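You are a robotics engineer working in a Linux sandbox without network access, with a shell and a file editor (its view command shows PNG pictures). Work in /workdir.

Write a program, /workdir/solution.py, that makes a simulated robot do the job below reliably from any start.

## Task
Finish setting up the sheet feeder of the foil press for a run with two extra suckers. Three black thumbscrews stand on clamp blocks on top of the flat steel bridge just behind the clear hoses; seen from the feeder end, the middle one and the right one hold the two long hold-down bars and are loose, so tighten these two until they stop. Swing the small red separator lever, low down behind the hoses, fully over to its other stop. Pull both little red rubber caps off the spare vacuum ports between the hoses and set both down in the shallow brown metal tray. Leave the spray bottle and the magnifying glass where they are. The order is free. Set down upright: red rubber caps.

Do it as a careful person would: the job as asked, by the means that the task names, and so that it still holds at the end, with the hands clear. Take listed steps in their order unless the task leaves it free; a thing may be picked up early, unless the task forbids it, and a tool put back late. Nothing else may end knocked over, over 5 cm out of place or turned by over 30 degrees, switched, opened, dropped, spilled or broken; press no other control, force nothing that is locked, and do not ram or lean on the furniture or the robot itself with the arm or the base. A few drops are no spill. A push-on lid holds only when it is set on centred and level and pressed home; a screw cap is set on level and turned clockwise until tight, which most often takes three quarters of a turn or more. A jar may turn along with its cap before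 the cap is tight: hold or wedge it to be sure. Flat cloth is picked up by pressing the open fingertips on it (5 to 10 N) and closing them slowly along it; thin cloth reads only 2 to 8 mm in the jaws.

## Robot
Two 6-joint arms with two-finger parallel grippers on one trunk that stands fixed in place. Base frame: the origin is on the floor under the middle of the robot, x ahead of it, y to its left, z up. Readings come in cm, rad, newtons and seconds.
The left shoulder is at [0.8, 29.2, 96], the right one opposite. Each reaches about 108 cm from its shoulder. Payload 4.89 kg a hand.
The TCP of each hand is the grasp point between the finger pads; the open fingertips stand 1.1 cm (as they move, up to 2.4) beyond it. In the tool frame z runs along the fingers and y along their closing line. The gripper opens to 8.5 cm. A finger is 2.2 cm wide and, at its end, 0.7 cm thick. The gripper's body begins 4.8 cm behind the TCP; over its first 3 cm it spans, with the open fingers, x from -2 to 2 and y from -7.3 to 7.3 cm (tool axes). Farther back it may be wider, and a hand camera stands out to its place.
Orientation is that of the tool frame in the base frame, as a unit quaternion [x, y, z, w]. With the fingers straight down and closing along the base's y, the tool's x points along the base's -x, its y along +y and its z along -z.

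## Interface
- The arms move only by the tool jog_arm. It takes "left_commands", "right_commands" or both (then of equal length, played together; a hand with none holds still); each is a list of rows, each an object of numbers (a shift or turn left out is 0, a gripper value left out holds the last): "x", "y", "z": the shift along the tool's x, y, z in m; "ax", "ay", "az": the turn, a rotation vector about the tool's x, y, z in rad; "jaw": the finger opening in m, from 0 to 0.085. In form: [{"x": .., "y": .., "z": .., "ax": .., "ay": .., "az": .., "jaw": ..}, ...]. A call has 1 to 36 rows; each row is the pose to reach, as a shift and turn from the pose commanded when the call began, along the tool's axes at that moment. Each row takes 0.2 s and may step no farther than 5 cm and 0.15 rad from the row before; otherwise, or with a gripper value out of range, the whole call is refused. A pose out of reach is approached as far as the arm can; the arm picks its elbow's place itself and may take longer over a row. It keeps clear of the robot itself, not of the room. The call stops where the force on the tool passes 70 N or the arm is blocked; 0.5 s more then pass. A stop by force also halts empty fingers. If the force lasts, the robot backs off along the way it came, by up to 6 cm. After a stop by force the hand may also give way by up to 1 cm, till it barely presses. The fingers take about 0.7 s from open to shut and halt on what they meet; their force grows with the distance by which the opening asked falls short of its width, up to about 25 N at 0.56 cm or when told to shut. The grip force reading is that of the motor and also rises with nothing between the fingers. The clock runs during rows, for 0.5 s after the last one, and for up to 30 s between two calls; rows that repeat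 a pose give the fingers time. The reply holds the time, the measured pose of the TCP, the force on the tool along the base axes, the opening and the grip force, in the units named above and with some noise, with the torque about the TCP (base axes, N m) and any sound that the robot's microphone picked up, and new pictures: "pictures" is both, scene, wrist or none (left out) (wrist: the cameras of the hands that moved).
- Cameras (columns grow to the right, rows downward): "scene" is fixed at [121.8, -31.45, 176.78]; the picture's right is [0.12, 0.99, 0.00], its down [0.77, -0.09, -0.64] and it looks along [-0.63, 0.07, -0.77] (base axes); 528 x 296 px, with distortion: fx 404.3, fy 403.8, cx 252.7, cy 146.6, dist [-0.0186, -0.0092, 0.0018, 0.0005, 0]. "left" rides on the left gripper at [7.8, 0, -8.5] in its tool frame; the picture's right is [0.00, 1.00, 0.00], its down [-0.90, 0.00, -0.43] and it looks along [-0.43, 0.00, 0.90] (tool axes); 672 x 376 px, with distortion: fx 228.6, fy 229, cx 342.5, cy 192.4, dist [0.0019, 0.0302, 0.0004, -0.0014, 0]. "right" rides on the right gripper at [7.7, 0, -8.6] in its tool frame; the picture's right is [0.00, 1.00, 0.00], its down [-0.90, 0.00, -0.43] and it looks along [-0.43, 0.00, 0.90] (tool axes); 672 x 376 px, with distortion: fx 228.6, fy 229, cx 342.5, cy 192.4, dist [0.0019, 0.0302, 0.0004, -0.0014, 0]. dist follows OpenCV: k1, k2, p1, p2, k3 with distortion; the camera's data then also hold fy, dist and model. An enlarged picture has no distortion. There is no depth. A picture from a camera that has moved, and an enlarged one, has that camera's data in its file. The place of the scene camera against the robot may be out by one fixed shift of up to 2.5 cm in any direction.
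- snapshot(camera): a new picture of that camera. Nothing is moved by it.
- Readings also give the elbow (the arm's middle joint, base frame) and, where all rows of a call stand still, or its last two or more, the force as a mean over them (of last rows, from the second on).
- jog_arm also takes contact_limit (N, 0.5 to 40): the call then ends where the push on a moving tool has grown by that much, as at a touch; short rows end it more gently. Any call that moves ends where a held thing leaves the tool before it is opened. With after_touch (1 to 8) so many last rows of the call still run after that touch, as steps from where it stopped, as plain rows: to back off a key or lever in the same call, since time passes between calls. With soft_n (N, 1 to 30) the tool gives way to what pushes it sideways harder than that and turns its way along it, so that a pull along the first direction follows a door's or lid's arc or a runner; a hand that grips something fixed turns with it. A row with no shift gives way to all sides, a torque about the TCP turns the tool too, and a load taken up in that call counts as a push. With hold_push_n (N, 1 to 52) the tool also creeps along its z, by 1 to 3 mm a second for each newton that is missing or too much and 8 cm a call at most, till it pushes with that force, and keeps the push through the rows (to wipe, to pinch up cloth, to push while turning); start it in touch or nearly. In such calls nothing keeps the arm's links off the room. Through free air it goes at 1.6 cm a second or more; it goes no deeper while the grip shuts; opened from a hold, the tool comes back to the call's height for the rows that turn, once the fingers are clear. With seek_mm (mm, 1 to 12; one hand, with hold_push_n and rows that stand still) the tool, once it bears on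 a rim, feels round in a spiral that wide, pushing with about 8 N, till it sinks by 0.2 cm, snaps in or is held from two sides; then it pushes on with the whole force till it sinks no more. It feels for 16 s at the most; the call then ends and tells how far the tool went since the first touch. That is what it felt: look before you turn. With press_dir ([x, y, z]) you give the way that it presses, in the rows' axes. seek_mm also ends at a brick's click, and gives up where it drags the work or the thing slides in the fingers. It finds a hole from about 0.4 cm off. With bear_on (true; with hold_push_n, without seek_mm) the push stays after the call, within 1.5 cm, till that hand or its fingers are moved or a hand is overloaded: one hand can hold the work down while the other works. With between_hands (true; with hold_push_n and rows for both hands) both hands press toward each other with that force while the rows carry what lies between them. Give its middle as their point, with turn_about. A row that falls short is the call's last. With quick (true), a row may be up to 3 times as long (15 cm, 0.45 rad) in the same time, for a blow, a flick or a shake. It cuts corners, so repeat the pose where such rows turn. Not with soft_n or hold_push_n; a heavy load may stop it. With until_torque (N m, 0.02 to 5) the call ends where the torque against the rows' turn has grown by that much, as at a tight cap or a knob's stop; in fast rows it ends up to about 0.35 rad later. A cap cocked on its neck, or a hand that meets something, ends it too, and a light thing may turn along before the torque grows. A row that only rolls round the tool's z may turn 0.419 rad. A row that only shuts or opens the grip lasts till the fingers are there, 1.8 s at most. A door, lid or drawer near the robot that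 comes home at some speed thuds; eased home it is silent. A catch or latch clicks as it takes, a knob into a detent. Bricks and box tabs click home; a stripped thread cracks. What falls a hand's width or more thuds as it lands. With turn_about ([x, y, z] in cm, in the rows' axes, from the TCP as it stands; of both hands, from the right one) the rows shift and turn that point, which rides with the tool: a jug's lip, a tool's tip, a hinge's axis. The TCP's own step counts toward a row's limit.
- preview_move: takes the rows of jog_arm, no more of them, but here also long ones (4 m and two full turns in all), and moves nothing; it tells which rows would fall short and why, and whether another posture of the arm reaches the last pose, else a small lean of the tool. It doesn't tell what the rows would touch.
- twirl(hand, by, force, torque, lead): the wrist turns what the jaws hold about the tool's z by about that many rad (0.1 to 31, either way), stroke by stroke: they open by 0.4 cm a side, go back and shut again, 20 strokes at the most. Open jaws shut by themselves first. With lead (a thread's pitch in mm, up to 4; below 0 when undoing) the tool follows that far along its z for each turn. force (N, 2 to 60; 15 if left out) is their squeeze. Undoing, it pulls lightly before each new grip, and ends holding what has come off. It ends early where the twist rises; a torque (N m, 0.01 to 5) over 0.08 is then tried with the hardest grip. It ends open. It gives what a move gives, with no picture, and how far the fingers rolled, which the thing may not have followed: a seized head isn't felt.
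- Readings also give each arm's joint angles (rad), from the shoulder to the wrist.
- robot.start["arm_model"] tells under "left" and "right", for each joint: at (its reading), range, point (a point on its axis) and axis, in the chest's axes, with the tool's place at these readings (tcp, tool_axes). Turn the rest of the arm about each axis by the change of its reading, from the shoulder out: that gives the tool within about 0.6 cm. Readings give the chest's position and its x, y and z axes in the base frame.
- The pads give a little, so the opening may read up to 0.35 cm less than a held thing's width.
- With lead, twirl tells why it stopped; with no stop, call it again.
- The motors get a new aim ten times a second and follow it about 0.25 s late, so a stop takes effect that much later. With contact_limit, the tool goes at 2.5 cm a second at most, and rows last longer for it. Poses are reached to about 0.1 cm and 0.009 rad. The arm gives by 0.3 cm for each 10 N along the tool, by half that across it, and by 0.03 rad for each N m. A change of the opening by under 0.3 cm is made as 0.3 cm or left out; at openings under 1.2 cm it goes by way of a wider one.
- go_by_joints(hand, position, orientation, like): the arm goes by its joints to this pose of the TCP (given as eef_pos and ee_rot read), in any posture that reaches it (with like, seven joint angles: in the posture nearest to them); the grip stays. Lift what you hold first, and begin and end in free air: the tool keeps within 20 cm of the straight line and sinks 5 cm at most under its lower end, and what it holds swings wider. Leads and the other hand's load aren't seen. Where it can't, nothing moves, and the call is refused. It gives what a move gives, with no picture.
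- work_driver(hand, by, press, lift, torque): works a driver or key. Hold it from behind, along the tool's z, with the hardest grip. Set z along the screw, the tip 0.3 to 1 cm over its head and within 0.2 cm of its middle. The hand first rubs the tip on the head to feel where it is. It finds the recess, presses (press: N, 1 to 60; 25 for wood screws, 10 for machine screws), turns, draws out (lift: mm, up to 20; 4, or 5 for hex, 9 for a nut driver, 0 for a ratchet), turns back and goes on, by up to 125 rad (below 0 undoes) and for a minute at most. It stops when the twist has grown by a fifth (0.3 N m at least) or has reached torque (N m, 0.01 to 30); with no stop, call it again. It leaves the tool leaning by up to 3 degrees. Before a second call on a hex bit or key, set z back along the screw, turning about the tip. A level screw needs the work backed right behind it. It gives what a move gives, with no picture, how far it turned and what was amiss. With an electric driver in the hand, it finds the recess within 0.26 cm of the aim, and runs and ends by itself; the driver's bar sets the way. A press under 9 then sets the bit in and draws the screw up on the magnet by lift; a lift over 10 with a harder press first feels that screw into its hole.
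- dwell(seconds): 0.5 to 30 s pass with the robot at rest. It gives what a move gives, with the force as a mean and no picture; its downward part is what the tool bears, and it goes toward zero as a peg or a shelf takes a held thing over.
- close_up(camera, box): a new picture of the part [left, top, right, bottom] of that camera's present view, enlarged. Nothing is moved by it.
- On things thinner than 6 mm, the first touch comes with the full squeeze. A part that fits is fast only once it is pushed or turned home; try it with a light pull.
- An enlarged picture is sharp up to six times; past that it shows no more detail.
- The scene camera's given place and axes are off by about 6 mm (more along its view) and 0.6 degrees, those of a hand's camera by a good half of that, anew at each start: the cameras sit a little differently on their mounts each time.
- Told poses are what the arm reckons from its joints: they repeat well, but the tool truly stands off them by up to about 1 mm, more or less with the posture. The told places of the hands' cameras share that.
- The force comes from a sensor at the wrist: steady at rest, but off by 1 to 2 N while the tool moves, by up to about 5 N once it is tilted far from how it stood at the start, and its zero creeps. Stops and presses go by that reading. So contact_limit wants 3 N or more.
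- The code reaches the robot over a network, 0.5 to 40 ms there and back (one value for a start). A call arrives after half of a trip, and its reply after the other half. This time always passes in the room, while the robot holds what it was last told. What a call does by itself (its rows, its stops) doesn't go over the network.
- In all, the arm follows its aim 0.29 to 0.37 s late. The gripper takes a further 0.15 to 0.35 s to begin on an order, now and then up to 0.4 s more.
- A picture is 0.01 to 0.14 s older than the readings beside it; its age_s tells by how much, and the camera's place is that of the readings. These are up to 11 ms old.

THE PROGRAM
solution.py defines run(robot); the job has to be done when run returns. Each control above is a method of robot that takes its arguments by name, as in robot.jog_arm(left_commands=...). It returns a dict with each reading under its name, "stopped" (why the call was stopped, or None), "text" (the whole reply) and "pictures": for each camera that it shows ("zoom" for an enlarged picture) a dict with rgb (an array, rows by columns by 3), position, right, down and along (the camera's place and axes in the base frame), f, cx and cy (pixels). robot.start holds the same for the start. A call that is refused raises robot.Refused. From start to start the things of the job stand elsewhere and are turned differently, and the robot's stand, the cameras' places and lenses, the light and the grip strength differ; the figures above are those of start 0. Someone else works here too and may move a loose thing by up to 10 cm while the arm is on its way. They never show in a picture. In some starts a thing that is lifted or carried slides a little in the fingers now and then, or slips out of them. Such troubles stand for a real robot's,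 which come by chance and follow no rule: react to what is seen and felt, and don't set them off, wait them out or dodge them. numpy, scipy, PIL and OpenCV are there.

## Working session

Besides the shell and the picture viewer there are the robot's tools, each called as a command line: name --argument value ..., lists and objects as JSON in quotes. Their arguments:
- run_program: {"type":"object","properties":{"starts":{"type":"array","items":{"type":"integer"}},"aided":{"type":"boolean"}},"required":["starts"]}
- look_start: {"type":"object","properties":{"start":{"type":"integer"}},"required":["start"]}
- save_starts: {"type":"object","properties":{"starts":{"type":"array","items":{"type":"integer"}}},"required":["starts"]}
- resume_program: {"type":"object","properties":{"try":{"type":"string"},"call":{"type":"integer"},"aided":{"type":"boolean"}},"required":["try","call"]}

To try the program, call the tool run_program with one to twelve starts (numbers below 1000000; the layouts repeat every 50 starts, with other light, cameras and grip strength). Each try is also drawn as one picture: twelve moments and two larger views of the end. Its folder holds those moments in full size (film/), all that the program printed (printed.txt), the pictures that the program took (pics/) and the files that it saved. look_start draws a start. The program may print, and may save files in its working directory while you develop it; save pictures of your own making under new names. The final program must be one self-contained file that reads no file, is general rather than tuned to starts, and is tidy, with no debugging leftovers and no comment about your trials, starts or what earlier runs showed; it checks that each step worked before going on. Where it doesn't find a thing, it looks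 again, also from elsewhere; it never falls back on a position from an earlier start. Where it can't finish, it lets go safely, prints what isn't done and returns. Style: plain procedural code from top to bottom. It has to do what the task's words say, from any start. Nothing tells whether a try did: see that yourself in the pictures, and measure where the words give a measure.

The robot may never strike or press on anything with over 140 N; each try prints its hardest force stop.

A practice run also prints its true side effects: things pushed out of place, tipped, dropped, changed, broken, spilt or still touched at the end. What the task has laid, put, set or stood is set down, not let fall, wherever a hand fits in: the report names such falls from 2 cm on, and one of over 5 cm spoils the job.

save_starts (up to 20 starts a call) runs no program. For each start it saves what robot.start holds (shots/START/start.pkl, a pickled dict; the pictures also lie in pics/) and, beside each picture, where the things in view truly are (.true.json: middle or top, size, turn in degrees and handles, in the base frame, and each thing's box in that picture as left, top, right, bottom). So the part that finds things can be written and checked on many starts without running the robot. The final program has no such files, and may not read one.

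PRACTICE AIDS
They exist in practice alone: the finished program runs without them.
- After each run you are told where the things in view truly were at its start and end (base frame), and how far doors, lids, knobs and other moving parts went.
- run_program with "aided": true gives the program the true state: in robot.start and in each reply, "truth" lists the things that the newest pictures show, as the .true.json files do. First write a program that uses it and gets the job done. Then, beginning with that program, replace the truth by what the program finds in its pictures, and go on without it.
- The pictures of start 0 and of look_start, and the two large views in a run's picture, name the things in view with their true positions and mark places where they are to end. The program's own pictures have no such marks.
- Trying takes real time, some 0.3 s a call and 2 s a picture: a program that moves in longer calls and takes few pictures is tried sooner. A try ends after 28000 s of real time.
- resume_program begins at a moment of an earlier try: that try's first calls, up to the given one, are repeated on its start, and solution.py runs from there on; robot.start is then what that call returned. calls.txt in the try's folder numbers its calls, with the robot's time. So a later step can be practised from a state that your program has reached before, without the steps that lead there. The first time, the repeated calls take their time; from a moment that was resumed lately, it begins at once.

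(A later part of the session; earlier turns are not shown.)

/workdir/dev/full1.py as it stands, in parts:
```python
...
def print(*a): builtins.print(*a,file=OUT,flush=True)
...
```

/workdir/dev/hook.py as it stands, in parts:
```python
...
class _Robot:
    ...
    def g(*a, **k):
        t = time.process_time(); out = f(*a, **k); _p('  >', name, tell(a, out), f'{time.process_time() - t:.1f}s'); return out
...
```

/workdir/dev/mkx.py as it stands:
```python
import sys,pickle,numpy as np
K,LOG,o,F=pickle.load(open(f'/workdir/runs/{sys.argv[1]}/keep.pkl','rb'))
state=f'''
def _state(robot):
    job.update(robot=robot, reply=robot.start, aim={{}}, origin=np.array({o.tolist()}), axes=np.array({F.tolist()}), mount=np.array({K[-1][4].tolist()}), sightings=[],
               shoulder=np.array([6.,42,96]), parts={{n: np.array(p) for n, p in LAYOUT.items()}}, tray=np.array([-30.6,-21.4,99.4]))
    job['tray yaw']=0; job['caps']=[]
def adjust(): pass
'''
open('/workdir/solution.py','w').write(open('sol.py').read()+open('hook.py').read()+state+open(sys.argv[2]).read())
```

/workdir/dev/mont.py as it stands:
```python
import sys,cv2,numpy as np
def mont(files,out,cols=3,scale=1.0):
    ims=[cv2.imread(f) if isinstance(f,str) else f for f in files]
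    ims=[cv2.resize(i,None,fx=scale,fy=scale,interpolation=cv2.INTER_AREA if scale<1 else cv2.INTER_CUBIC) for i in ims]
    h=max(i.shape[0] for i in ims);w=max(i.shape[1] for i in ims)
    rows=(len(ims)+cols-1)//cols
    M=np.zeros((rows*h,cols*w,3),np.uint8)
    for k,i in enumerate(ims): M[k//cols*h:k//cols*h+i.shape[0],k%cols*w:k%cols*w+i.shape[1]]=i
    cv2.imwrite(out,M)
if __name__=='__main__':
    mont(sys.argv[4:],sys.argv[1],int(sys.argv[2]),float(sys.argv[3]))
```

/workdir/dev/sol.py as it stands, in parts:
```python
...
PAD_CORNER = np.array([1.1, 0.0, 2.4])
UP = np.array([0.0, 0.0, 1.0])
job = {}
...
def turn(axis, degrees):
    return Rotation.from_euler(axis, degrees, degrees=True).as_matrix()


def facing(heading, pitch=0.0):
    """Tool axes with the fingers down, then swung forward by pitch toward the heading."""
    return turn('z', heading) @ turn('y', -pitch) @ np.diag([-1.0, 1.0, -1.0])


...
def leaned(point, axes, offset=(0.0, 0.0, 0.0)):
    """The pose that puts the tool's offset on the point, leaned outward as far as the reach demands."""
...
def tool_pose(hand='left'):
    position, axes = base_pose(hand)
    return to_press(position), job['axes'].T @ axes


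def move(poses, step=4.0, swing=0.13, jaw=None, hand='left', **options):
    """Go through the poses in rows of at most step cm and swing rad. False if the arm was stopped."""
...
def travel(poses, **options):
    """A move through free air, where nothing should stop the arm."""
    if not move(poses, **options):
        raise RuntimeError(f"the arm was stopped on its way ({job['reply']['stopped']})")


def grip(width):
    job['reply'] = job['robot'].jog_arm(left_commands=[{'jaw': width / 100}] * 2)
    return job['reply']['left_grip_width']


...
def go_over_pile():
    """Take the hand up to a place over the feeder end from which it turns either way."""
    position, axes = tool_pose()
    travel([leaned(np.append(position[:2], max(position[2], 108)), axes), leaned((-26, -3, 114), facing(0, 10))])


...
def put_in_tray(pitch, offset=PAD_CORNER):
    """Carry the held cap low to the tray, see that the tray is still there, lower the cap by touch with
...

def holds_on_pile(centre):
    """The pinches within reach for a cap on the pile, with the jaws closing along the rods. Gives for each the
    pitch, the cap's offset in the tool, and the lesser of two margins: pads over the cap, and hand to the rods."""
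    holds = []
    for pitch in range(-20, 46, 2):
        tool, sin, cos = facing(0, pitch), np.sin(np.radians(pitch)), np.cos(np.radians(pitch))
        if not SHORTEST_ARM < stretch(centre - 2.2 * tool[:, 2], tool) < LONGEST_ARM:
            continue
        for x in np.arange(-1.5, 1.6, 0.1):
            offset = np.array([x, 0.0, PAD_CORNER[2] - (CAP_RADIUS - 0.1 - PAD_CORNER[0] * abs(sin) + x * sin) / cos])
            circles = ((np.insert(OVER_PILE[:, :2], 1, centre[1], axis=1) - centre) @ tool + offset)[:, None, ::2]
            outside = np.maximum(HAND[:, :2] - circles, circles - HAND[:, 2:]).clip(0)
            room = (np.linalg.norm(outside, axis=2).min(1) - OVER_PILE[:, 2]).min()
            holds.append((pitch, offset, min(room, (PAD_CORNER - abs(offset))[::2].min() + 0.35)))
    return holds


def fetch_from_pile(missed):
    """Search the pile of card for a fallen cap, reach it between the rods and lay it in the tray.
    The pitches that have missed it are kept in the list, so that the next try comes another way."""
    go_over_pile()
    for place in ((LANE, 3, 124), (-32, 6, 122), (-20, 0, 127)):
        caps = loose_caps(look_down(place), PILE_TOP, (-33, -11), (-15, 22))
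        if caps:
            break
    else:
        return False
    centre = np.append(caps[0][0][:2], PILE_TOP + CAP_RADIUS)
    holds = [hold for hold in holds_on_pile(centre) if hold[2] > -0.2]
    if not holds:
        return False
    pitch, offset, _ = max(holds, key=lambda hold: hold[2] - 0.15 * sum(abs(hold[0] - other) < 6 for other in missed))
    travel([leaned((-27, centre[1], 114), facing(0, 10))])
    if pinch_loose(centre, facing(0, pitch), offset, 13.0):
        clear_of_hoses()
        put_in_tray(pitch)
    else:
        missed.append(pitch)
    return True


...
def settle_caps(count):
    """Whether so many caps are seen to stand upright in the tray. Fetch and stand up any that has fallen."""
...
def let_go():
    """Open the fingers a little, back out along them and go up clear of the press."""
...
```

```bash
cd /workdir/dev; python - <<'E'
import cv2
from mont import mont
mont([cv2.imread('/workdir/runs/035_start42/pics/'+n+'.png') for n in ('172_left','173_zoom')],'/tmp/m.png',2,1.0)
E
cat > ../solution.py <<'E'
def run(robot):
    print([l for l in robot.start['text'].split('\n') if l.startswith(('left_eef','left_force','left_grip','left_finger','heard','stopped'))])
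E
```

```text
(no output)
```

View /tmp/m.png

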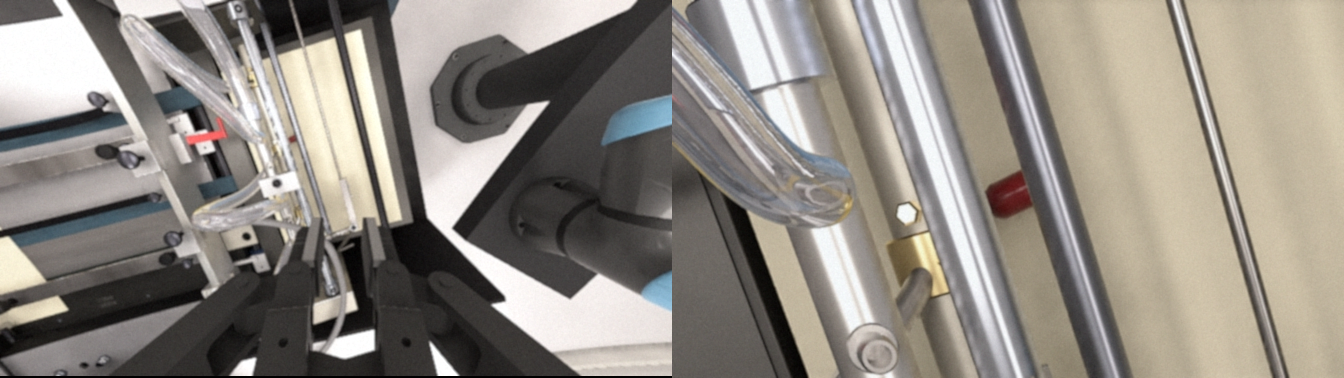

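resume_program --try "035_start42" --call 124

```text
start 42: the program ran to its end; ended at 201 s after 0 calls; force stops 0; side effects: none; picture: runs/037_start42/film.png
truly, at the start (base frame, cm): near left bar thumbscrew middle [62.6, 71.1, 96.8], turned to 60.0 degrees (shut 0.0, open 120.0); red separator lever middle [64.7, 57.0, 92.6], turned to 0.0 degrees (shut 0.0, open 40.0); near right bar thumbscrew middle [70.1, 63.7, 96.9], turned to 60.0 degrees (shut 0.0, open 120.0); right red port cap middle [55.7, 56.1, 98.2], turned -46.0 degrees; shallow parts tray top [63.6, 26.9, 99.4], turned -45.0 degrees; left red port cap middle [50.7, 61.1, 98.2], turned -46.0 degrees; spray bottle middle [58.4, 10.8, 101.5], turned 81.0 degrees; magnifying glass middle [84.4, -16.5, 88.9], turned 142.0 degrees; spray bottle trigger middle [57.8, 7.2, 110.5], turned to -0.0 degrees (shut 0.0, open 20.0); middle sucker hose middle [55.1, 59.0, 102.2]; left sucker hose middle [48.2, 66.0, 101.2]; right sucker hose middle [62.5, 51.4, 101.6]; sucker carriage middle [55.6, 57.9, 90.2], slid to -0.0 (shut 0.0, open 5.0); shallow parts tray middle [63.6, 26.9, 99.7], turned -45.0 degrees; blank cream card middle [51.9, 53.4, 87.0], its own corners [[33.9, 56.4, 87.0], [54.9, 35.4, 87.0], [69.8, 50.3, 87.0], [48.8, 71.3, 87.0]], 100% lying open; sucker bar middle [56.3, 56.7, 89.8], slid to -0.02 (shut 0.0, open 0.8)
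truly, at the end (base frame, cm): near left bar thumbscrew middle [62.6, 71.1, 96.8], turned to 0.0 degrees (shut 0.0, open 120.0); red separator lever middle [65.3, 57.6, 92.2], turned to 40.0 degrees (shut 0.0, open 40.0); near right bar thumbscrew middle [70.1, 63.7, 96.9], turned to -0.0 degrees (shut 0.0, open 120.0); right red port cap middle [65.7, 27.6, 100.2], turned -133.0 degrees; shallow parts tray top [63.6, 26.9, 99.4], turned -45.0 degrees; left red port cap middle [56.6, 53.6, 87.6], turned -36.0 degrees; spray bottle middle [58.4, 10.8, 101.5], turned 81.0 degrees; magnifying glass middle [84.4, -16.5, 88.9], turned 142.0 degrees; right sucker hose middle [62.5, 51.4, 101.6]; middle sucker hose middle [55.1, 59.0, 102.2]; sucker bar middle [56.3, 56.7, 89.8], slid to -0.02 (shut 0.0, open 0.8); sucker carriage middle [55.6, 57.9, 90.2], slid to -0.0 (shut 0.0, open 5.0); blank cream card middle [51.9, 53.4, 87.0], its own corners [[33.9, 56.4, 87.0], [54.9, 35.4, 87.0], [69.8, 50.3, 87.0], [48.8, 71.3, 87.0]], 100% lying open; pile table middle [52.4, 53.9, 86.0], slid to -0.0 (shut 0.0, open -10.0); main vacuum hose middle [73.1, 45.6, 101.3]; left sucker hose middle [48.2, 66.0, 101.2]
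truly, parts that move: near left bar thumbscrew turns from 0 (shut) to 120 (open) degrees: 60 at the start, -0 to 60 on the way, 0 at the end; red separator lever turns from 0 (shut) to 40 (open) degrees: 0 at the start, 0 to 40 on the way, 40 at the end; near right bar thumbscrew turns from 0 (shut) to 120 (open) degrees: 60 at the start, -0 to 60.4 on the way, -0 at the end; spray bottle trigger turns from 0 (shut) to 20 (open) degrees: -0 at the start, -0 to -0 on the way, -0 at the end; sucker carriage slides from 0 (shut) to 50 (open) mm: -0 at the start, -0 to -0 on the way, -0 at the end; sucker bar slides from 0 (shut) to 8 (open) mm: -0.2 at the start, -0.2 to -0.2 on the way, -0.2 at the end; pile table slides from 0 (shut) to -100 (open) mm: -0 at the start, -0 to -0 on the way, -0 at the end; left strap thumbscrew turns from 0 (shut) to 120 (open) degrees: 0 at the start, 0 to 0 on the way, 0 at the end
['left_eef_pos: [52.81, 45.99, 104.1]', 'left_force: [0.3, 1.8, 0.1]', 'left_grip_width: 0.0', 'left_finger_force: 20.4', 'heard: thud', 'stopped in row 5 (left hand): the held thing left the tool; the commanded pose is now the measured one']
```

```bash
cd /workdir/dev; cp sol.py ../solution.py; cmp ../solution.py ../runs/035_start40/solution.py && echo same; cat > hp.py <<'E'
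import re,numpy as np,sol
src=open('sol.py').read().replace('range(-20, 46, 2)','range(-40, 72, 2)'); g={}; exec(src,g)
g['job'].update(origin=np.array([70.1,63.69,0]),axes=sol.turn('z',45),shoulder=np.array([6.,42,96]))
for x in np.arange(-30.5,-14.9,0.75):
    H=g['holds_on_pile'](np.array([x,2.4,87.5])); b=max(H,key=lambda h:h[2]); c=max([h for h in H if -20<=h[0]<46],key=lambda h:h[2])
    print(f'{x:6.2f} all: pitch {b[0]} {b[2]:.2f}   now: pitch {c[0]} {c[2]:.2f}')
E
python hp.py
```

```text
same
-30.50 all: pitch 0 0.75   now: pitch 0 0.75
-29.75 all: pitch 0 0.75   now: pitch 0 0.75
-29.00 all: pitch 66 0.65   now: pitch 4 0.63
-28.25 all: pitch 70 0.61   now: pitch 8 0.45
-27.50 all: pitch 70 0.42   now: pitch 12 0.22
-26.75 all: pitch -8 0.36   now: pitch -8 0.36
-26.00 all: pitch -6 0.56   now: pitch -6 0.56
-25.25 all: pitch -2 0.69   now: pitch -2 0.69
-24.50 all: pitch 2 0.71   now: pitch 2 0.71
-23.75 all: pitch 2 0.65   now: pitch 2 0.65
-23.00 all: pitch 8 0.45   now: pitch 8 0.45
-22.25 all: pitch 12 0.20   now: pitch 12 0.20
-21.50 all: pitch 14 0.05   now: pitch 14 0.05
-20.75 all: pitch 18 0.24   now: pitch 18 0.24
-20.00 all: pitch 22 0.29   now: pitch 22 0.29
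-19.25 all: pitch 22 0.30   now: pitch 22 0.30
-18.50 all: pitch 34 0.23   now: pitch 34 0.23
-17.75 all: pitch 42 0.11   now: pitch 42 0.11
-17.00 all: pitch 42 -0.15   now: pitch 42 -0.15
-16.25 all: pitch 44 -0.40   now: pitch 44 -0.40
-15.50 all: pitch -40 -0.22   now: pitch 26 -0.50
```

```bash
cd /workdir/dev; cp sol.py sol_final1.py; sed -i 's/if hold\[2\] > -0.2\]/if hold[2] > -0.5]/' sol.py; cat > x6.py <<'E'
def _run(robot):
    _state(robot)
    grip(2.2); position, tool = tool_pose(); travel([leaned(position + 3.0 * UP, tool)], step=1.0)
    print(settle_caps(2)); let_go()
E
python mkx.py 036_start42 x6.py
```

```text
(no output)
```

resume_program --try "035_start42" --call 124 --aided true

```text
start 42: the program ran to its end; ended at 235 s after 23 calls; force stops 0; side effects: port left/cap was dropped, not set down; left red port cap was let fall 26 cm into its place; picture: runs/038_start42/film.png
truly, at the start (base frame, cm): near left bar thumbscrew middle [62.6, 71.1, 96.8], turned to 60.0 degrees (shut 0.0, open 120.0); red separator lever middle [64.7, 57.0, 92.6], turned to 0.0 degrees (shut 0.0, open 40.0); near right bar thumbscrew middle [70.1, 63.7, 96.9], turned to 60.0 degrees (shut 0.0, open 120.0); right red port cap middle [55.7, 56.1, 98.2], turned -46.0 degrees; shallow parts tray top [63.6, 26.9, 99.4], turned -45.0 degrees; left red port cap middle [50.7, 61.1, 98.2], turned -46.0 degrees; spray bottle middle [58.4, 10.8, 101.5], turned 81.0 degrees; magnifying glass middle [84.4, -16.5, 88.9], turned 142.0 degrees; spray bottle trigger middle [57.8, 7.2, 110.5], turned to -0.0 degrees (shut 0.0, open 20.0); middle sucker hose middle [55.1, 59.0, 102.2]; left sucker hose middle [48.2, 66.0, 101.2]; right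 sucker hose middle [62.5, 51.4, 101.6]; sucker carriage middle [55.6, 57.9, 90.2], slid to -0.0 (shut 0.0, open 5.0); shallow parts tray middle [63.6, 26.9, 99.7], turned -45.0 degrees; blank cream card middle [51.9, 53.4, 87.0], its own corners [[33.9, 56.4, 87.0], [54.9, 35.4, 87.0], [69.8, 50.3, 87.0], [48.8, 71.3, 87.0]], 100% lying open; sucker bar middle [56.3, 56.7, 89.8], slid to -0.02 (shut 0.0, open 0.8)
truly, at the end (base frame, cm): near left bar thumbscrew middle [62.6, 71.1, 96.8], turned to 0.0 degrees (shut 0.0, open 120.0); red separator lever middle [65.3, 57.6, 92.2], turned to 40.0 degrees (shut 0.0, open 40.0); near right bar thumbscrew middle [70.1, 63.7, 96.9], turned to -0.0 degrees (shut 0.0, open 120.0); right red port cap middle [65.7, 27.6, 100.2], turned -133.0 degrees; shallow parts tray top [63.6, 26.9, 99.4], turned -45.0 degrees; spray bottle middle [58.4, 10.8, 101.5], turned 81.0 degrees; magnifying glass middle [84.4, -16.5, 88.9], turned 142.0 degrees; middle sucker hose middle [55.1, 59.0, 102.2]; right sucker hose middle [62.5, 51.4, 101.6]; left sucker hose middle [48.2, 66.0, 101.2]; main vacuum hose middle [73.1, 45.6, 101.3]; grey sensor cable middle [47.2, 75.1, 99.1]; sucker carriage middle [55.6, 57.9, 90.2], slid to -0.0 (shut 0.0, open 5.0); sucker bar middle [56.3, 56.7, 89.8], slid to -0.02 (shut 0.0, open 0.8); spare clamp thumbscrew middle [54.0, 79.8, 96.9], turned to 0.0 degrees (shut 0.0, open 120.0); middle strap thumbscrew middle [68.2, 69.0, 93.8], turned to 0.0 degrees (shut 0.0, open 120.0)
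truly, parts that move: near left bar thumbscrew turns from 0 (shut) to 120 (open) degrees: 60 at the start, 0 to 60 on the way, 0 at the end; red separator lever turns from 0 (shut) to 40 (open) degrees: 0 at the start, 0 to 40 on the way, 40 at the end; near right bar thumbscrew turns from 0 (shut) to 120 (open) degrees: 60 at the start, -0 to 60 on the way, -0 at the end; spray bottle trigger turns from 0 (shut) to 20 (open) degrees: -0 at the start, -0 to -0 on the way, -0 at the end; sucker carriage slides from 0 (shut) to 50 (open) mm: -0 at the start, -0 to -0 on the way, -0 at the end; sucker bar slides from 0 (shut) to 8 (open) mm: -0.2 at the start, -0.2 to -0.2 on the way, -0.2 at the end; pile table slides from 0 (shut) to -100 (open) mm: -0 at the start, -0 to -0 on the way, -0 at the end; air blast knob turns from -120 (shut) to 120 (open) degrees: 0 at the start, 0 to 0 on the way, 0 at the end
False
```

```bash
cd /workdir/dev; d=$(ls -d ../runs/* | tail -1); grep "pinch_loose\|\* left\|loose_caps/fetch" $d/log.txt | cut -c1-150 | awk '!s[$0]++' | head -40
```

```text
      * left red port cap [-24.3  -2.1  71.7] {'tilt': 96, 'yaw': 139.0}
```

resume_program --try "035_start42" --call 124

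```text
start 42: the program ran to its end; ended at 234 s after 23 calls; force stops 0; side effects: port left/cap was dropped, not set down; left red port cap was let fall 26 cm into its place; picture: runs/039_start42/film.png
truly, at the start (base frame, cm): near left bar thumbscrew middle [62.6, 71.1, 96.8], turned to 60.0 degrees (shut 0.0, open 120.0); red separator lever middle [64.7, 57.0, 92.6], turned to 0.0 degrees (shut 0.0, open 40.0); near right bar thumbscrew middle [70.1, 63.7, 96.9], turned to 60.0 degrees (shut 0.0, open 120.0); right red port cap middle [55.7, 56.1, 98.2], turned -46.0 degrees; shallow parts tray top [63.6, 26.9, 99.4], turned -45.0 degrees; left red port cap middle [50.7, 61.1, 98.2], turned -46.0 degrees; spray bottle middle [58.4, 10.8, 101.5], turned 81.0 degrees; magnifying glass middle [84.4, -16.5, 88.9], turned 142.0 degrees; spray bottle trigger middle [57.8, 7.2, 110.5], turned to -0.0 degrees (shut 0.0, open 20.0); middle sucker hose middle [55.1, 59.0, 102.2]; left sucker hose middle [48.2, 66.0, 101.2]; right sucker hose middle [62.5, 51.4, 101.6]; sucker carriage middle [55.6, 57.9, 90.2], slid to -0.0 (shut 0.0, open 5.0); shallow parts tray middle [63.6, 26.9, 99.7], turned -45.0 degrees; blank cream card middle [51.9, 53.4, 87.0], its own corners [[33.9, 56.4, 87.0], [54.9, 35.4, 87.0], [69.8, 50.3, 87.0], [48.8, 71.3, 87.0]], 100% lying open; sucker bar middle [56.3, 56.7, 89.8], slid to -0.02 (shut 0.0, open 0.8)
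truly, at the end (base frame, cm): near left bar thumbscrew middle [62.6, 71.1, 96.8], turned to 0.0 degrees (shut 0.0, open 120.0); red separator lever middle [65.3, 57.6, 92.2], turned to 40.0 degrees (shut 0.0, open 40.0); near right bar thumbscrew middle [70.1, 63.7, 96.9], turned to -0.0 degrees (shut 0.0, open 120.0); right red port cap middle [65.7, 27.6, 100.2], turned -133.0 degrees; shallow parts tray top [63.6, 26.9, 99.4], turned -45.0 degrees; spray bottle middle [58.4, 10.8, 101.5], turned 81.0 degrees; magnifying glass middle [84.4, -16.5, 88.9], turned 142.0 degrees; middle sucker hose middle [55.1, 59.0, 102.2]; right sucker hose middle [62.5, 51.4, 101.6]; left sucker hose middle [48.2, 66.0, 101.2]; main vacuum hose middle [73.1, 45.6, 101.3]; grey sensor cable middle [47.2, 75.1, 99.1]; sucker carriage middle [55.6, 57.9, 90.2], slid to -0.0 (shut 0.0, open 5.0); sucker bar middle [56.3, 56.7, 89.8], slid to -0.02 (shut 0.0, open 0.8); spare clamp thumbscrew middle [54.0, 79.8, 96.9], turned to 0.0 degrees (shut 0.0, open 120.0); middle strap thumbscrew middle [68.2, 69.0, 93.8], turned to 0.0 degrees (shut 0.0, open 120.0)
truly, parts that move: near left bar thumbscrew turns from 0 (shut) to 120 (open) degrees: 60 at the start, 0 to 60 on the way, 0 at the end; red separator lever turns from 0 (shut) to 40 (open) degrees: 0 at the start, 0 to 40 on the way, 40 at the end; near right bar thumbscrew turns from 0 (shut) to 120 (open) degrees: 60 at the start, -0 to 60 on the way, -0 at the end; spray bottle trigger turns from 0 (shut) to 20 (open) degrees: -0 at the start, -0 to -0 on the way, -0 at the end; sucker carriage slides from 0 (shut) to 50 (open) mm: -0 at the start, -0 to -0 on the way, -0 at the end; sucker bar slides from 0 (shut) to 8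 (open) mm: -0.2 at the start, -0.2 to -0.2 on the way, -0.2 at the end; pile table slides from 0 (shut) to -100 (open) mm: -0 at the start, -0 to -0 on the way, -0 at the end; air blast knob turns from -120 (shut) to 120 (open) degrees: 0 at the start, 0 to 0 on the way, 0 at the end
False
```

```bash
cd /workdir/dev; head -3 ../runs/038_start42/log.txt | cut -c1-150; d=$(ls -d ../runs/* | tail -1); echo $d; head -1 $d/log.txt | cut -c1-150; grep "pinch_loose\|\* left\|loose_caps/fetch" $d/log.txt | cut -c1-150 | awk '!s[$0]++' | head -40
```

```text
grip                 t203.2 [-24.74  -8.97 104.44] F [1.8 1.6 0. ] T [-0.21  0.23 -0.14] w 2.24 0.0 heard: thud, thud
                     t204.5 [-24.78  -8.95 107.45] F [ 1.5  1.3 -0.2] T [-0.18  0.18 -0.13] w 2.24 0.0
go_over_pile/survey_tray t206.9 [-26.02  -3.01 114.08] F [ 1.1  0.5 -0.2] T [-0.07  0.14 -0.01] w 2.24 0.1
../runs/039_start42
grip                 t203.2 [-24.74  -8.97 104.44] F [1.8 1.6 0. ] T [-0.21  0.23 -0.14] w 2.24 0.0 heard: thud, thud
```

```bash
cd /workdir/dev; cat > x6.py <<'E'
def _run(robot):
    _state(robot)
    job['caps']=[(np.array([-28.6,-22.5,100.1]),None)]
    put_in_tray(42)
    go_over_pile()
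    for x in (-17.3,-16.7,-16.1):
      centre=np.array([x,2.4,87.5]); H=holds_on_pile(centre)
      for pitch in (38,44,50):
        h=[h for h in H if h[0]==pitch]
        if not h: continue
        _,offset,m=max(h,key=lambda h:h[2]); tool=facing(0,pitch); position,forward=centre-tool@offset,tool[:,2]
        travel([leaned((-27, centre[1], 114), facing(0, 10))]) if tool_pose()[0][2]>105 else None
        travel([(position - 13 * forward, tool)], step=2.5, jaw=2.5)
        a=move([(position - 0.8 * forward, tool)], step=0.5, contact_limit=5)
        if a: move([(position + 0.7 * forward, tool)], step=0.1, contact_limit=3)
        p,t=tool_pose(); print(x,pitch,'margin %.2f'%m,'free' if a else 'early','corner',p+t@PAD_CORNER, p+t@(PAD_CORNER*(-1,1,1)),'short %.2f'%((position-p)@forward),job['axes'].T@job['reply']['left_force'])
        move([(position - 13 * forward, tool)], step=1.0)
    let_go()
E
sed -i 's/range(-20, 46, 2)/range(-20, 52, 2)/' sol.py; python mkx.py 036_start42 x6.py
```

```text
(no output)
```

resume_program --try "035_start42" --call 124

```text
start 42: the program ran to its end; ended at 300 s after 38 calls; force stops 1, the hardest at 70 N; side effects: none; picture: runs/040_start42/film.png
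truly, at the start (base frame, cm): near left bar thumbscrew middle [62.6, 71.1, 96.8], turned to 60.0 degrees (shut 0.0, open 120.0); red separator lever middle [64.7, 57.0, 92.6], turned to 0.0 degrees (shut 0.0, open 40.0); near right bar thumbscrew middle [70.1, 63.7, 96.9], turned to 60.0 degrees (shut 0.0, open 120.0); right red port cap middle [55.7, 56.1, 98.2], turned -46.0 degrees; shallow parts tray top [63.6, 26.9, 99.4], turned -45.0 degrees; left red port cap middle [50.7, 61.1, 98.2], turned -46.0 degrees; spray bottle middle [58.4, 10.8, 101.5], turned 81.0 degrees; magnifying glass middle [84.4, -16.5, 88.9], turned 142.0 degrees; spray bottle trigger middle [57.8, 7.2, 110.5], turned to -0.0 degrees (shut 0.0, open 20.0); middle sucker hose middle [55.1, 59.0, 102.2]; left sucker hose middle [48.2, 66.0, 101.2]; right sucker hose middle [62.5, 51.4, 101.6]; sucker carriage middle [55.6, 57.9, 90.2], slid to -0.0 (shut 0.0, open 5.0); shallow parts tray middle [63.6, 26.9, 99.7], turned -45.0 degrees; blank cream card middle [51.9, 53.4, 87.0], its own corners [[33.9, 56.4, 87.0], [54.9, 35.4, 87.0], [69.8, 50.3, 87.0], [48.8, 71.3, 87.0]], 100% lying open; sucker bar middle [56.3, 56.7, 89.8], slid to -0.02 (shut 0.0, open 0.8)
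truly, at the end (base frame, cm): near left bar thumbscrew middle [62.6, 71.1, 96.8], turned to 0.0 degrees (shut 0.0, open 120.0); red separator lever middle [65.3, 57.6, 92.2], turned to 40.0 degrees (shut 0.0, open 40.0); near right bar thumbscrew middle [70.1, 63.7, 96.9], turned to -0.0 degrees (shut 0.0, open 120.0); right red port cap middle [65.7, 27.6, 100.2], turned -133.0 degrees; shallow parts tray top [63.6, 26.9, 99.4], turned -45.0 degrees; left red port cap middle [61.4, 28.0, 100.3], turned -153.0 degrees; spray bottle middle [58.4, 10.8, 101.5], turned 81.0 degrees; magnifying glass middle [84.4, -16.5, 88.9], turned 142.0 degrees; middle sucker hose middle [55.1, 59.0, 102.2]; right sucker hose middle [62.5, 51.4, 101.6]; left sucker hose middle [48.2, 66.0, 101.2]; shallow parts tray middle [63.6, 26.9, 99.7], turned -45.0 degrees; main vacuum hose middle [73.1, 45.6, 101.3]; spray bottle trigger middle [57.8, 7.2, 110.5], turned to -0.0 degrees (shut 0.0, open 20.0); sucker carriage middle [55.6, 57.9, 90.2], slid to -0.0 (shut 0.0, open 5.0); sucker bar middle [56.3, 56.7, 89.8], slid to -0.02 (shut 0.0, open 0.8)
truly, parts that move: near left bar thumbscrew turns from 0 (shut) to 120 (open) degrees: 60 at the start, 0 to 60 on the way, 0 at the end; red separator lever turns from 0 (shut) to 40 (open) degrees: 0 at the start, 0 to 40 on the way, 40 at the end; near right bar thumbscrew turns from 0 (shut) to 120 (open) degrees: 60 at the start, -0 to 60 on the way, -0 at the end; spray bottle trigger turns from 0 (shut) to 20 (open) degrees: -0 at the start, -0 to -0 on the way, -0 at the end; sucker carriage slides from 0 (shut) to 50 (open) mm: -0 at the start, -0 to -0 on the way, -0 at the end; sucker bar slides from 0 (shut) to 8 (open)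 mm: -0.2 at the start, -0.2 to -0.2 on the way, -0.2 at the end; pile table slides from 0 (shut) to -100 (open) mm: -0 at the start, -0 to -0 on the way, -0 at the end; air blast knob turns from -120 (shut) to 120 (open) degrees: 0 at the start, 0 to 0 on the way, 0 at the end
-17.3 38 margin -0.13 early corner [-21.     2.34  90.16] [-19.26   2.35  91.51] short 3.94 [0.28 1.56 0.7 ]
-17.3 44 margin -0.06 early corner [-20.79   2.44  89.67] [-19.22   2.44  91.21] short 3.59 [1.2  1.77 0.  ]
-17.3 50 margin -0.30 early corner [-19.66   2.34  88.24] [-18.24   2.33  89.92] short 1.71 [3.53 2.83 2.9 ]
-16.7 38 margin -0.31 early corner [-20.86   2.41  90.41] [-19.13   2.41  91.77] short 4.19 [0.21 2.05 1.3 ]
-16.7 44 margin -0.25 early corner [-20.79   2.44  90.07] [-19.21   2.45  91.6 ] short 4.09 [-1.13  1.84  0.8 ]
-16.7 50 margin -0.52 early corner [-19.29   2.31  88.11] [-17.87   2.31  89.79] short 1.57 [2.26 2.97 3.8 ]
-16.1 38 margin -0.50 early corner [-20.69   2.49  90.6 ] [-18.96   2.49  91.95] short 4.45 [1.41 1.56 1.7 ]
-16.1 44 margin -0.45 early corner [-20.71   2.41  90.22] [-19.13   2.41  91.75] short 4.36 [0.35 1.63 1.7 ]
-16.1 50 margin -0.60 early corner [-20.58   2.38  89.46] [-19.16   2.39  91.14] short 3.76 [ 1.77  1.91 -2.2 ]
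```

```bash
cd /workdir/dev; cp sol_final1.py sol.py; cp sol.py ../solution.py; awk 'NR>6' ../runs/040_start42/log.txt | grep -v "^ *[>*]" | cut -c1-135 | sed 's/  */ /g' | head -22; grep -n "70" ../runs/040_start42/log.txt | grep -i "stopped" | cut -c1-220
```

```text
go_over_pile t216.8 [-25.95 -2.94 113.98] F [0.8 0.5 0.3] T [-0.07 0.1 -0.02] w 2.24 0.1
 t217.9 [-26.93 2.44 113.93] F [1. 0.6 0.3] T [-0.09 0.15 -0.02] w 2.24 0.0
 t219.8 [-27.1 2.44 99.87] F [1.1 1.7 1. ] T [-0.22 0.22 -0.15] w 2.56 0.0
 t224.5 [-21.59 2.35 92.74] F [0.3 1.6 0.7] T [-0.22 0.2 -0.12] w 2.56 0.0 stopped in row 21 (left hand): the 
 t227.1 [-27.17 2.43 99.85] F [1.7 1. 0.2] T [-0.12 0.22 -0.09] w 2.56 0.0
 t228.0 [-28.21 2.39 98.92] F [1.2 1.3 0.8] T [-0.16 0.2 -0.12] w 2.56 0.1
 t232.8 [-21.69 2.43 92.16] F [1.2 1.8 0. ] T [-0.22 0.22 -0.17] w 2.56 0.1 stopped in row 21 (left hand): the 
 t235.5 [-28.16 2.47 98.98] F [1.6 2.1 0.7] T [-0.23 0.22 -0.22] w 2.56 0.1
 t236.3 [-29.48 2.42 97.92] F [1.8 2.1 1.4] T [-0.23 0.3 -0.24] w 2.56 0.1
 t242.0 [-20.79 2.35 90.63] F [3.5 2.8 2.9] T [-0.25 0.36 -0.35] w 2.56 0.0 stopped in row 25 (left hand): the 
 t243.2 [-21.85 2.37 91.55] F [2. 2.3 1.2] T [-0.25 0.32 -0.26] w 2.56 0.1 stops so far: 1, the hardest at 70 
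 t244.7 [-26.97 2.44 99.93] F [1.9 1.8 0.3] T [-0.2 0.23 -0.16] w 2.56 0.1 stops so far: 1, the hardest at 70 
 t249.3 [-21.48 2.4 92.98] F [0.2 2.1 1.3] T [-0.25 0.17 -0.18] w 2.56 0.0 stops so far: 1, the hardest at 70 
 t251.8 [-26.88 2.47 99.89] F [1.8 1.4 0.5] T [-0.18 0.26 -0.14] w 2.56 0.0 stops so far: 1, the hardest at 70 
 t252.7 [-27.86 2.45 98.95] F [1.8 1.3 1. ] T [-0.16 0.28 -0.13] w 2.56 0.0 stops so far: 1, the hardest at 70 
 t257.3 [-21.67 2.45 92.56] F [-1.1 1.8 0.8] T [-0.23 0.25 -0.19] w 2.56 0.1 stops so far: 1, the hardest at 
 t259.8 [-27.9 2.44 98.88] F [1.8 2.2 1.3] T [-0.24 0.32 -0.24] w 2.56 0.0 stops so far: 1, the hardest at 70 
 t260.6 [-29.18 2.36 97.89] F [2. 2.3 1. ] T [-0.23 0.3 -0.26] w 2.56 0.1 stops so far: 1, the hardest at 70 
 t266.3 [-20.41 2.33 90.51] F [2.3 3. 3.8] T [-0.35 0.43 -0.33] w 2.56 0.1 stops so far: 1, the hardest at 70 
 t269.4 [-29.26 2.41 97.73] F [2.5 2.2 0.1] T [-0.23 0.24 -0.25] w 2.56 0.1 stops so far: 1, the hardest at 70 
 t270.5 [-26.58 2.42 99.82] F [1.1 1.9 0.4] T [-0.25 0.16 -0.19] w 2.56 0.1 stops so far: 1, the hardest at 70 
 t275.0 [-21.3 2.48 93.17] F [1.4 1.6 1.7] T [-0.25 0.28 -0.16] w 2.56 0.2 stops so far: 1, the hardest at 70 
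17:                     t243.2 [-21.85   2.37  91.55] F [2.  2.3 1.2] T [-0.25  0.32 -0.26] w 2.56 0.1 stops so far: 1, the hardest at 70 N stopped in row 4 (left hand): the force on the tool passed its limit at 70 N (th
19:                     t249.3 [-21.48   2.4   92.98] F [0.2 2.1 1.3] T [-0.25  0.17 -0.18] w 2.56 0.0 stops so far: 1, the hardest at 70 N stopped in row 20 (left hand): the force on the tool changed by as much as was a
22:                     t257.3 [-21.67   2.45  92.56] F [-1.1  1.8  0.8] T [-0.23  0.25 -0.19] w 2.56 0.1 stops so far: 1, the hardest at 70 N stopped in row 21 (left hand): the force on the tool changed by as much as wa
25:                     t266.3 [-20.41   2.33  90.51] F [2.3 3.  3.8] T [-0.35  0.43 -0.33] w 2.56 0.1 stops so far: 1, the hardest at 70 N stopped in row 25 (left hand): the force on the tool changed by as much as was a
28:                     t275.0 [-21.3    2.48  93.17] F [1.4 1.6 1.7] T [-0.25  0.28 -0.16] w 2.56 0.2 stops so far: 1, the hardest at 70 N stopped in row 20 (left hand): the force on the tool changed by as much as was a
31:                     t282.9 [-21.59   2.4   92.71] F [0.4 1.6 1.7] T [-0.27  0.17 -0.23] w 2.56 0.1 stops so far: 1, the hardest at 70 N stopped in row 20 (left hand): the force on the tool changed by as much as was a
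34:                     t290.9 [-21.7    2.39  91.85] F [ 1.8  1.9 -2.2] T [-0.25  0.37 -0.24] w 2.56 0.3 stops so far: 1, the hardest at 70 N stopped in row 21 (left hand): the force on the tool changed by as much as wa
```

```bash
cd /workdir; cmp solution.py runs/035_start40/solution.py && echo "same file as on starts 40-49"
```

```text
same file as on starts 40-49
```

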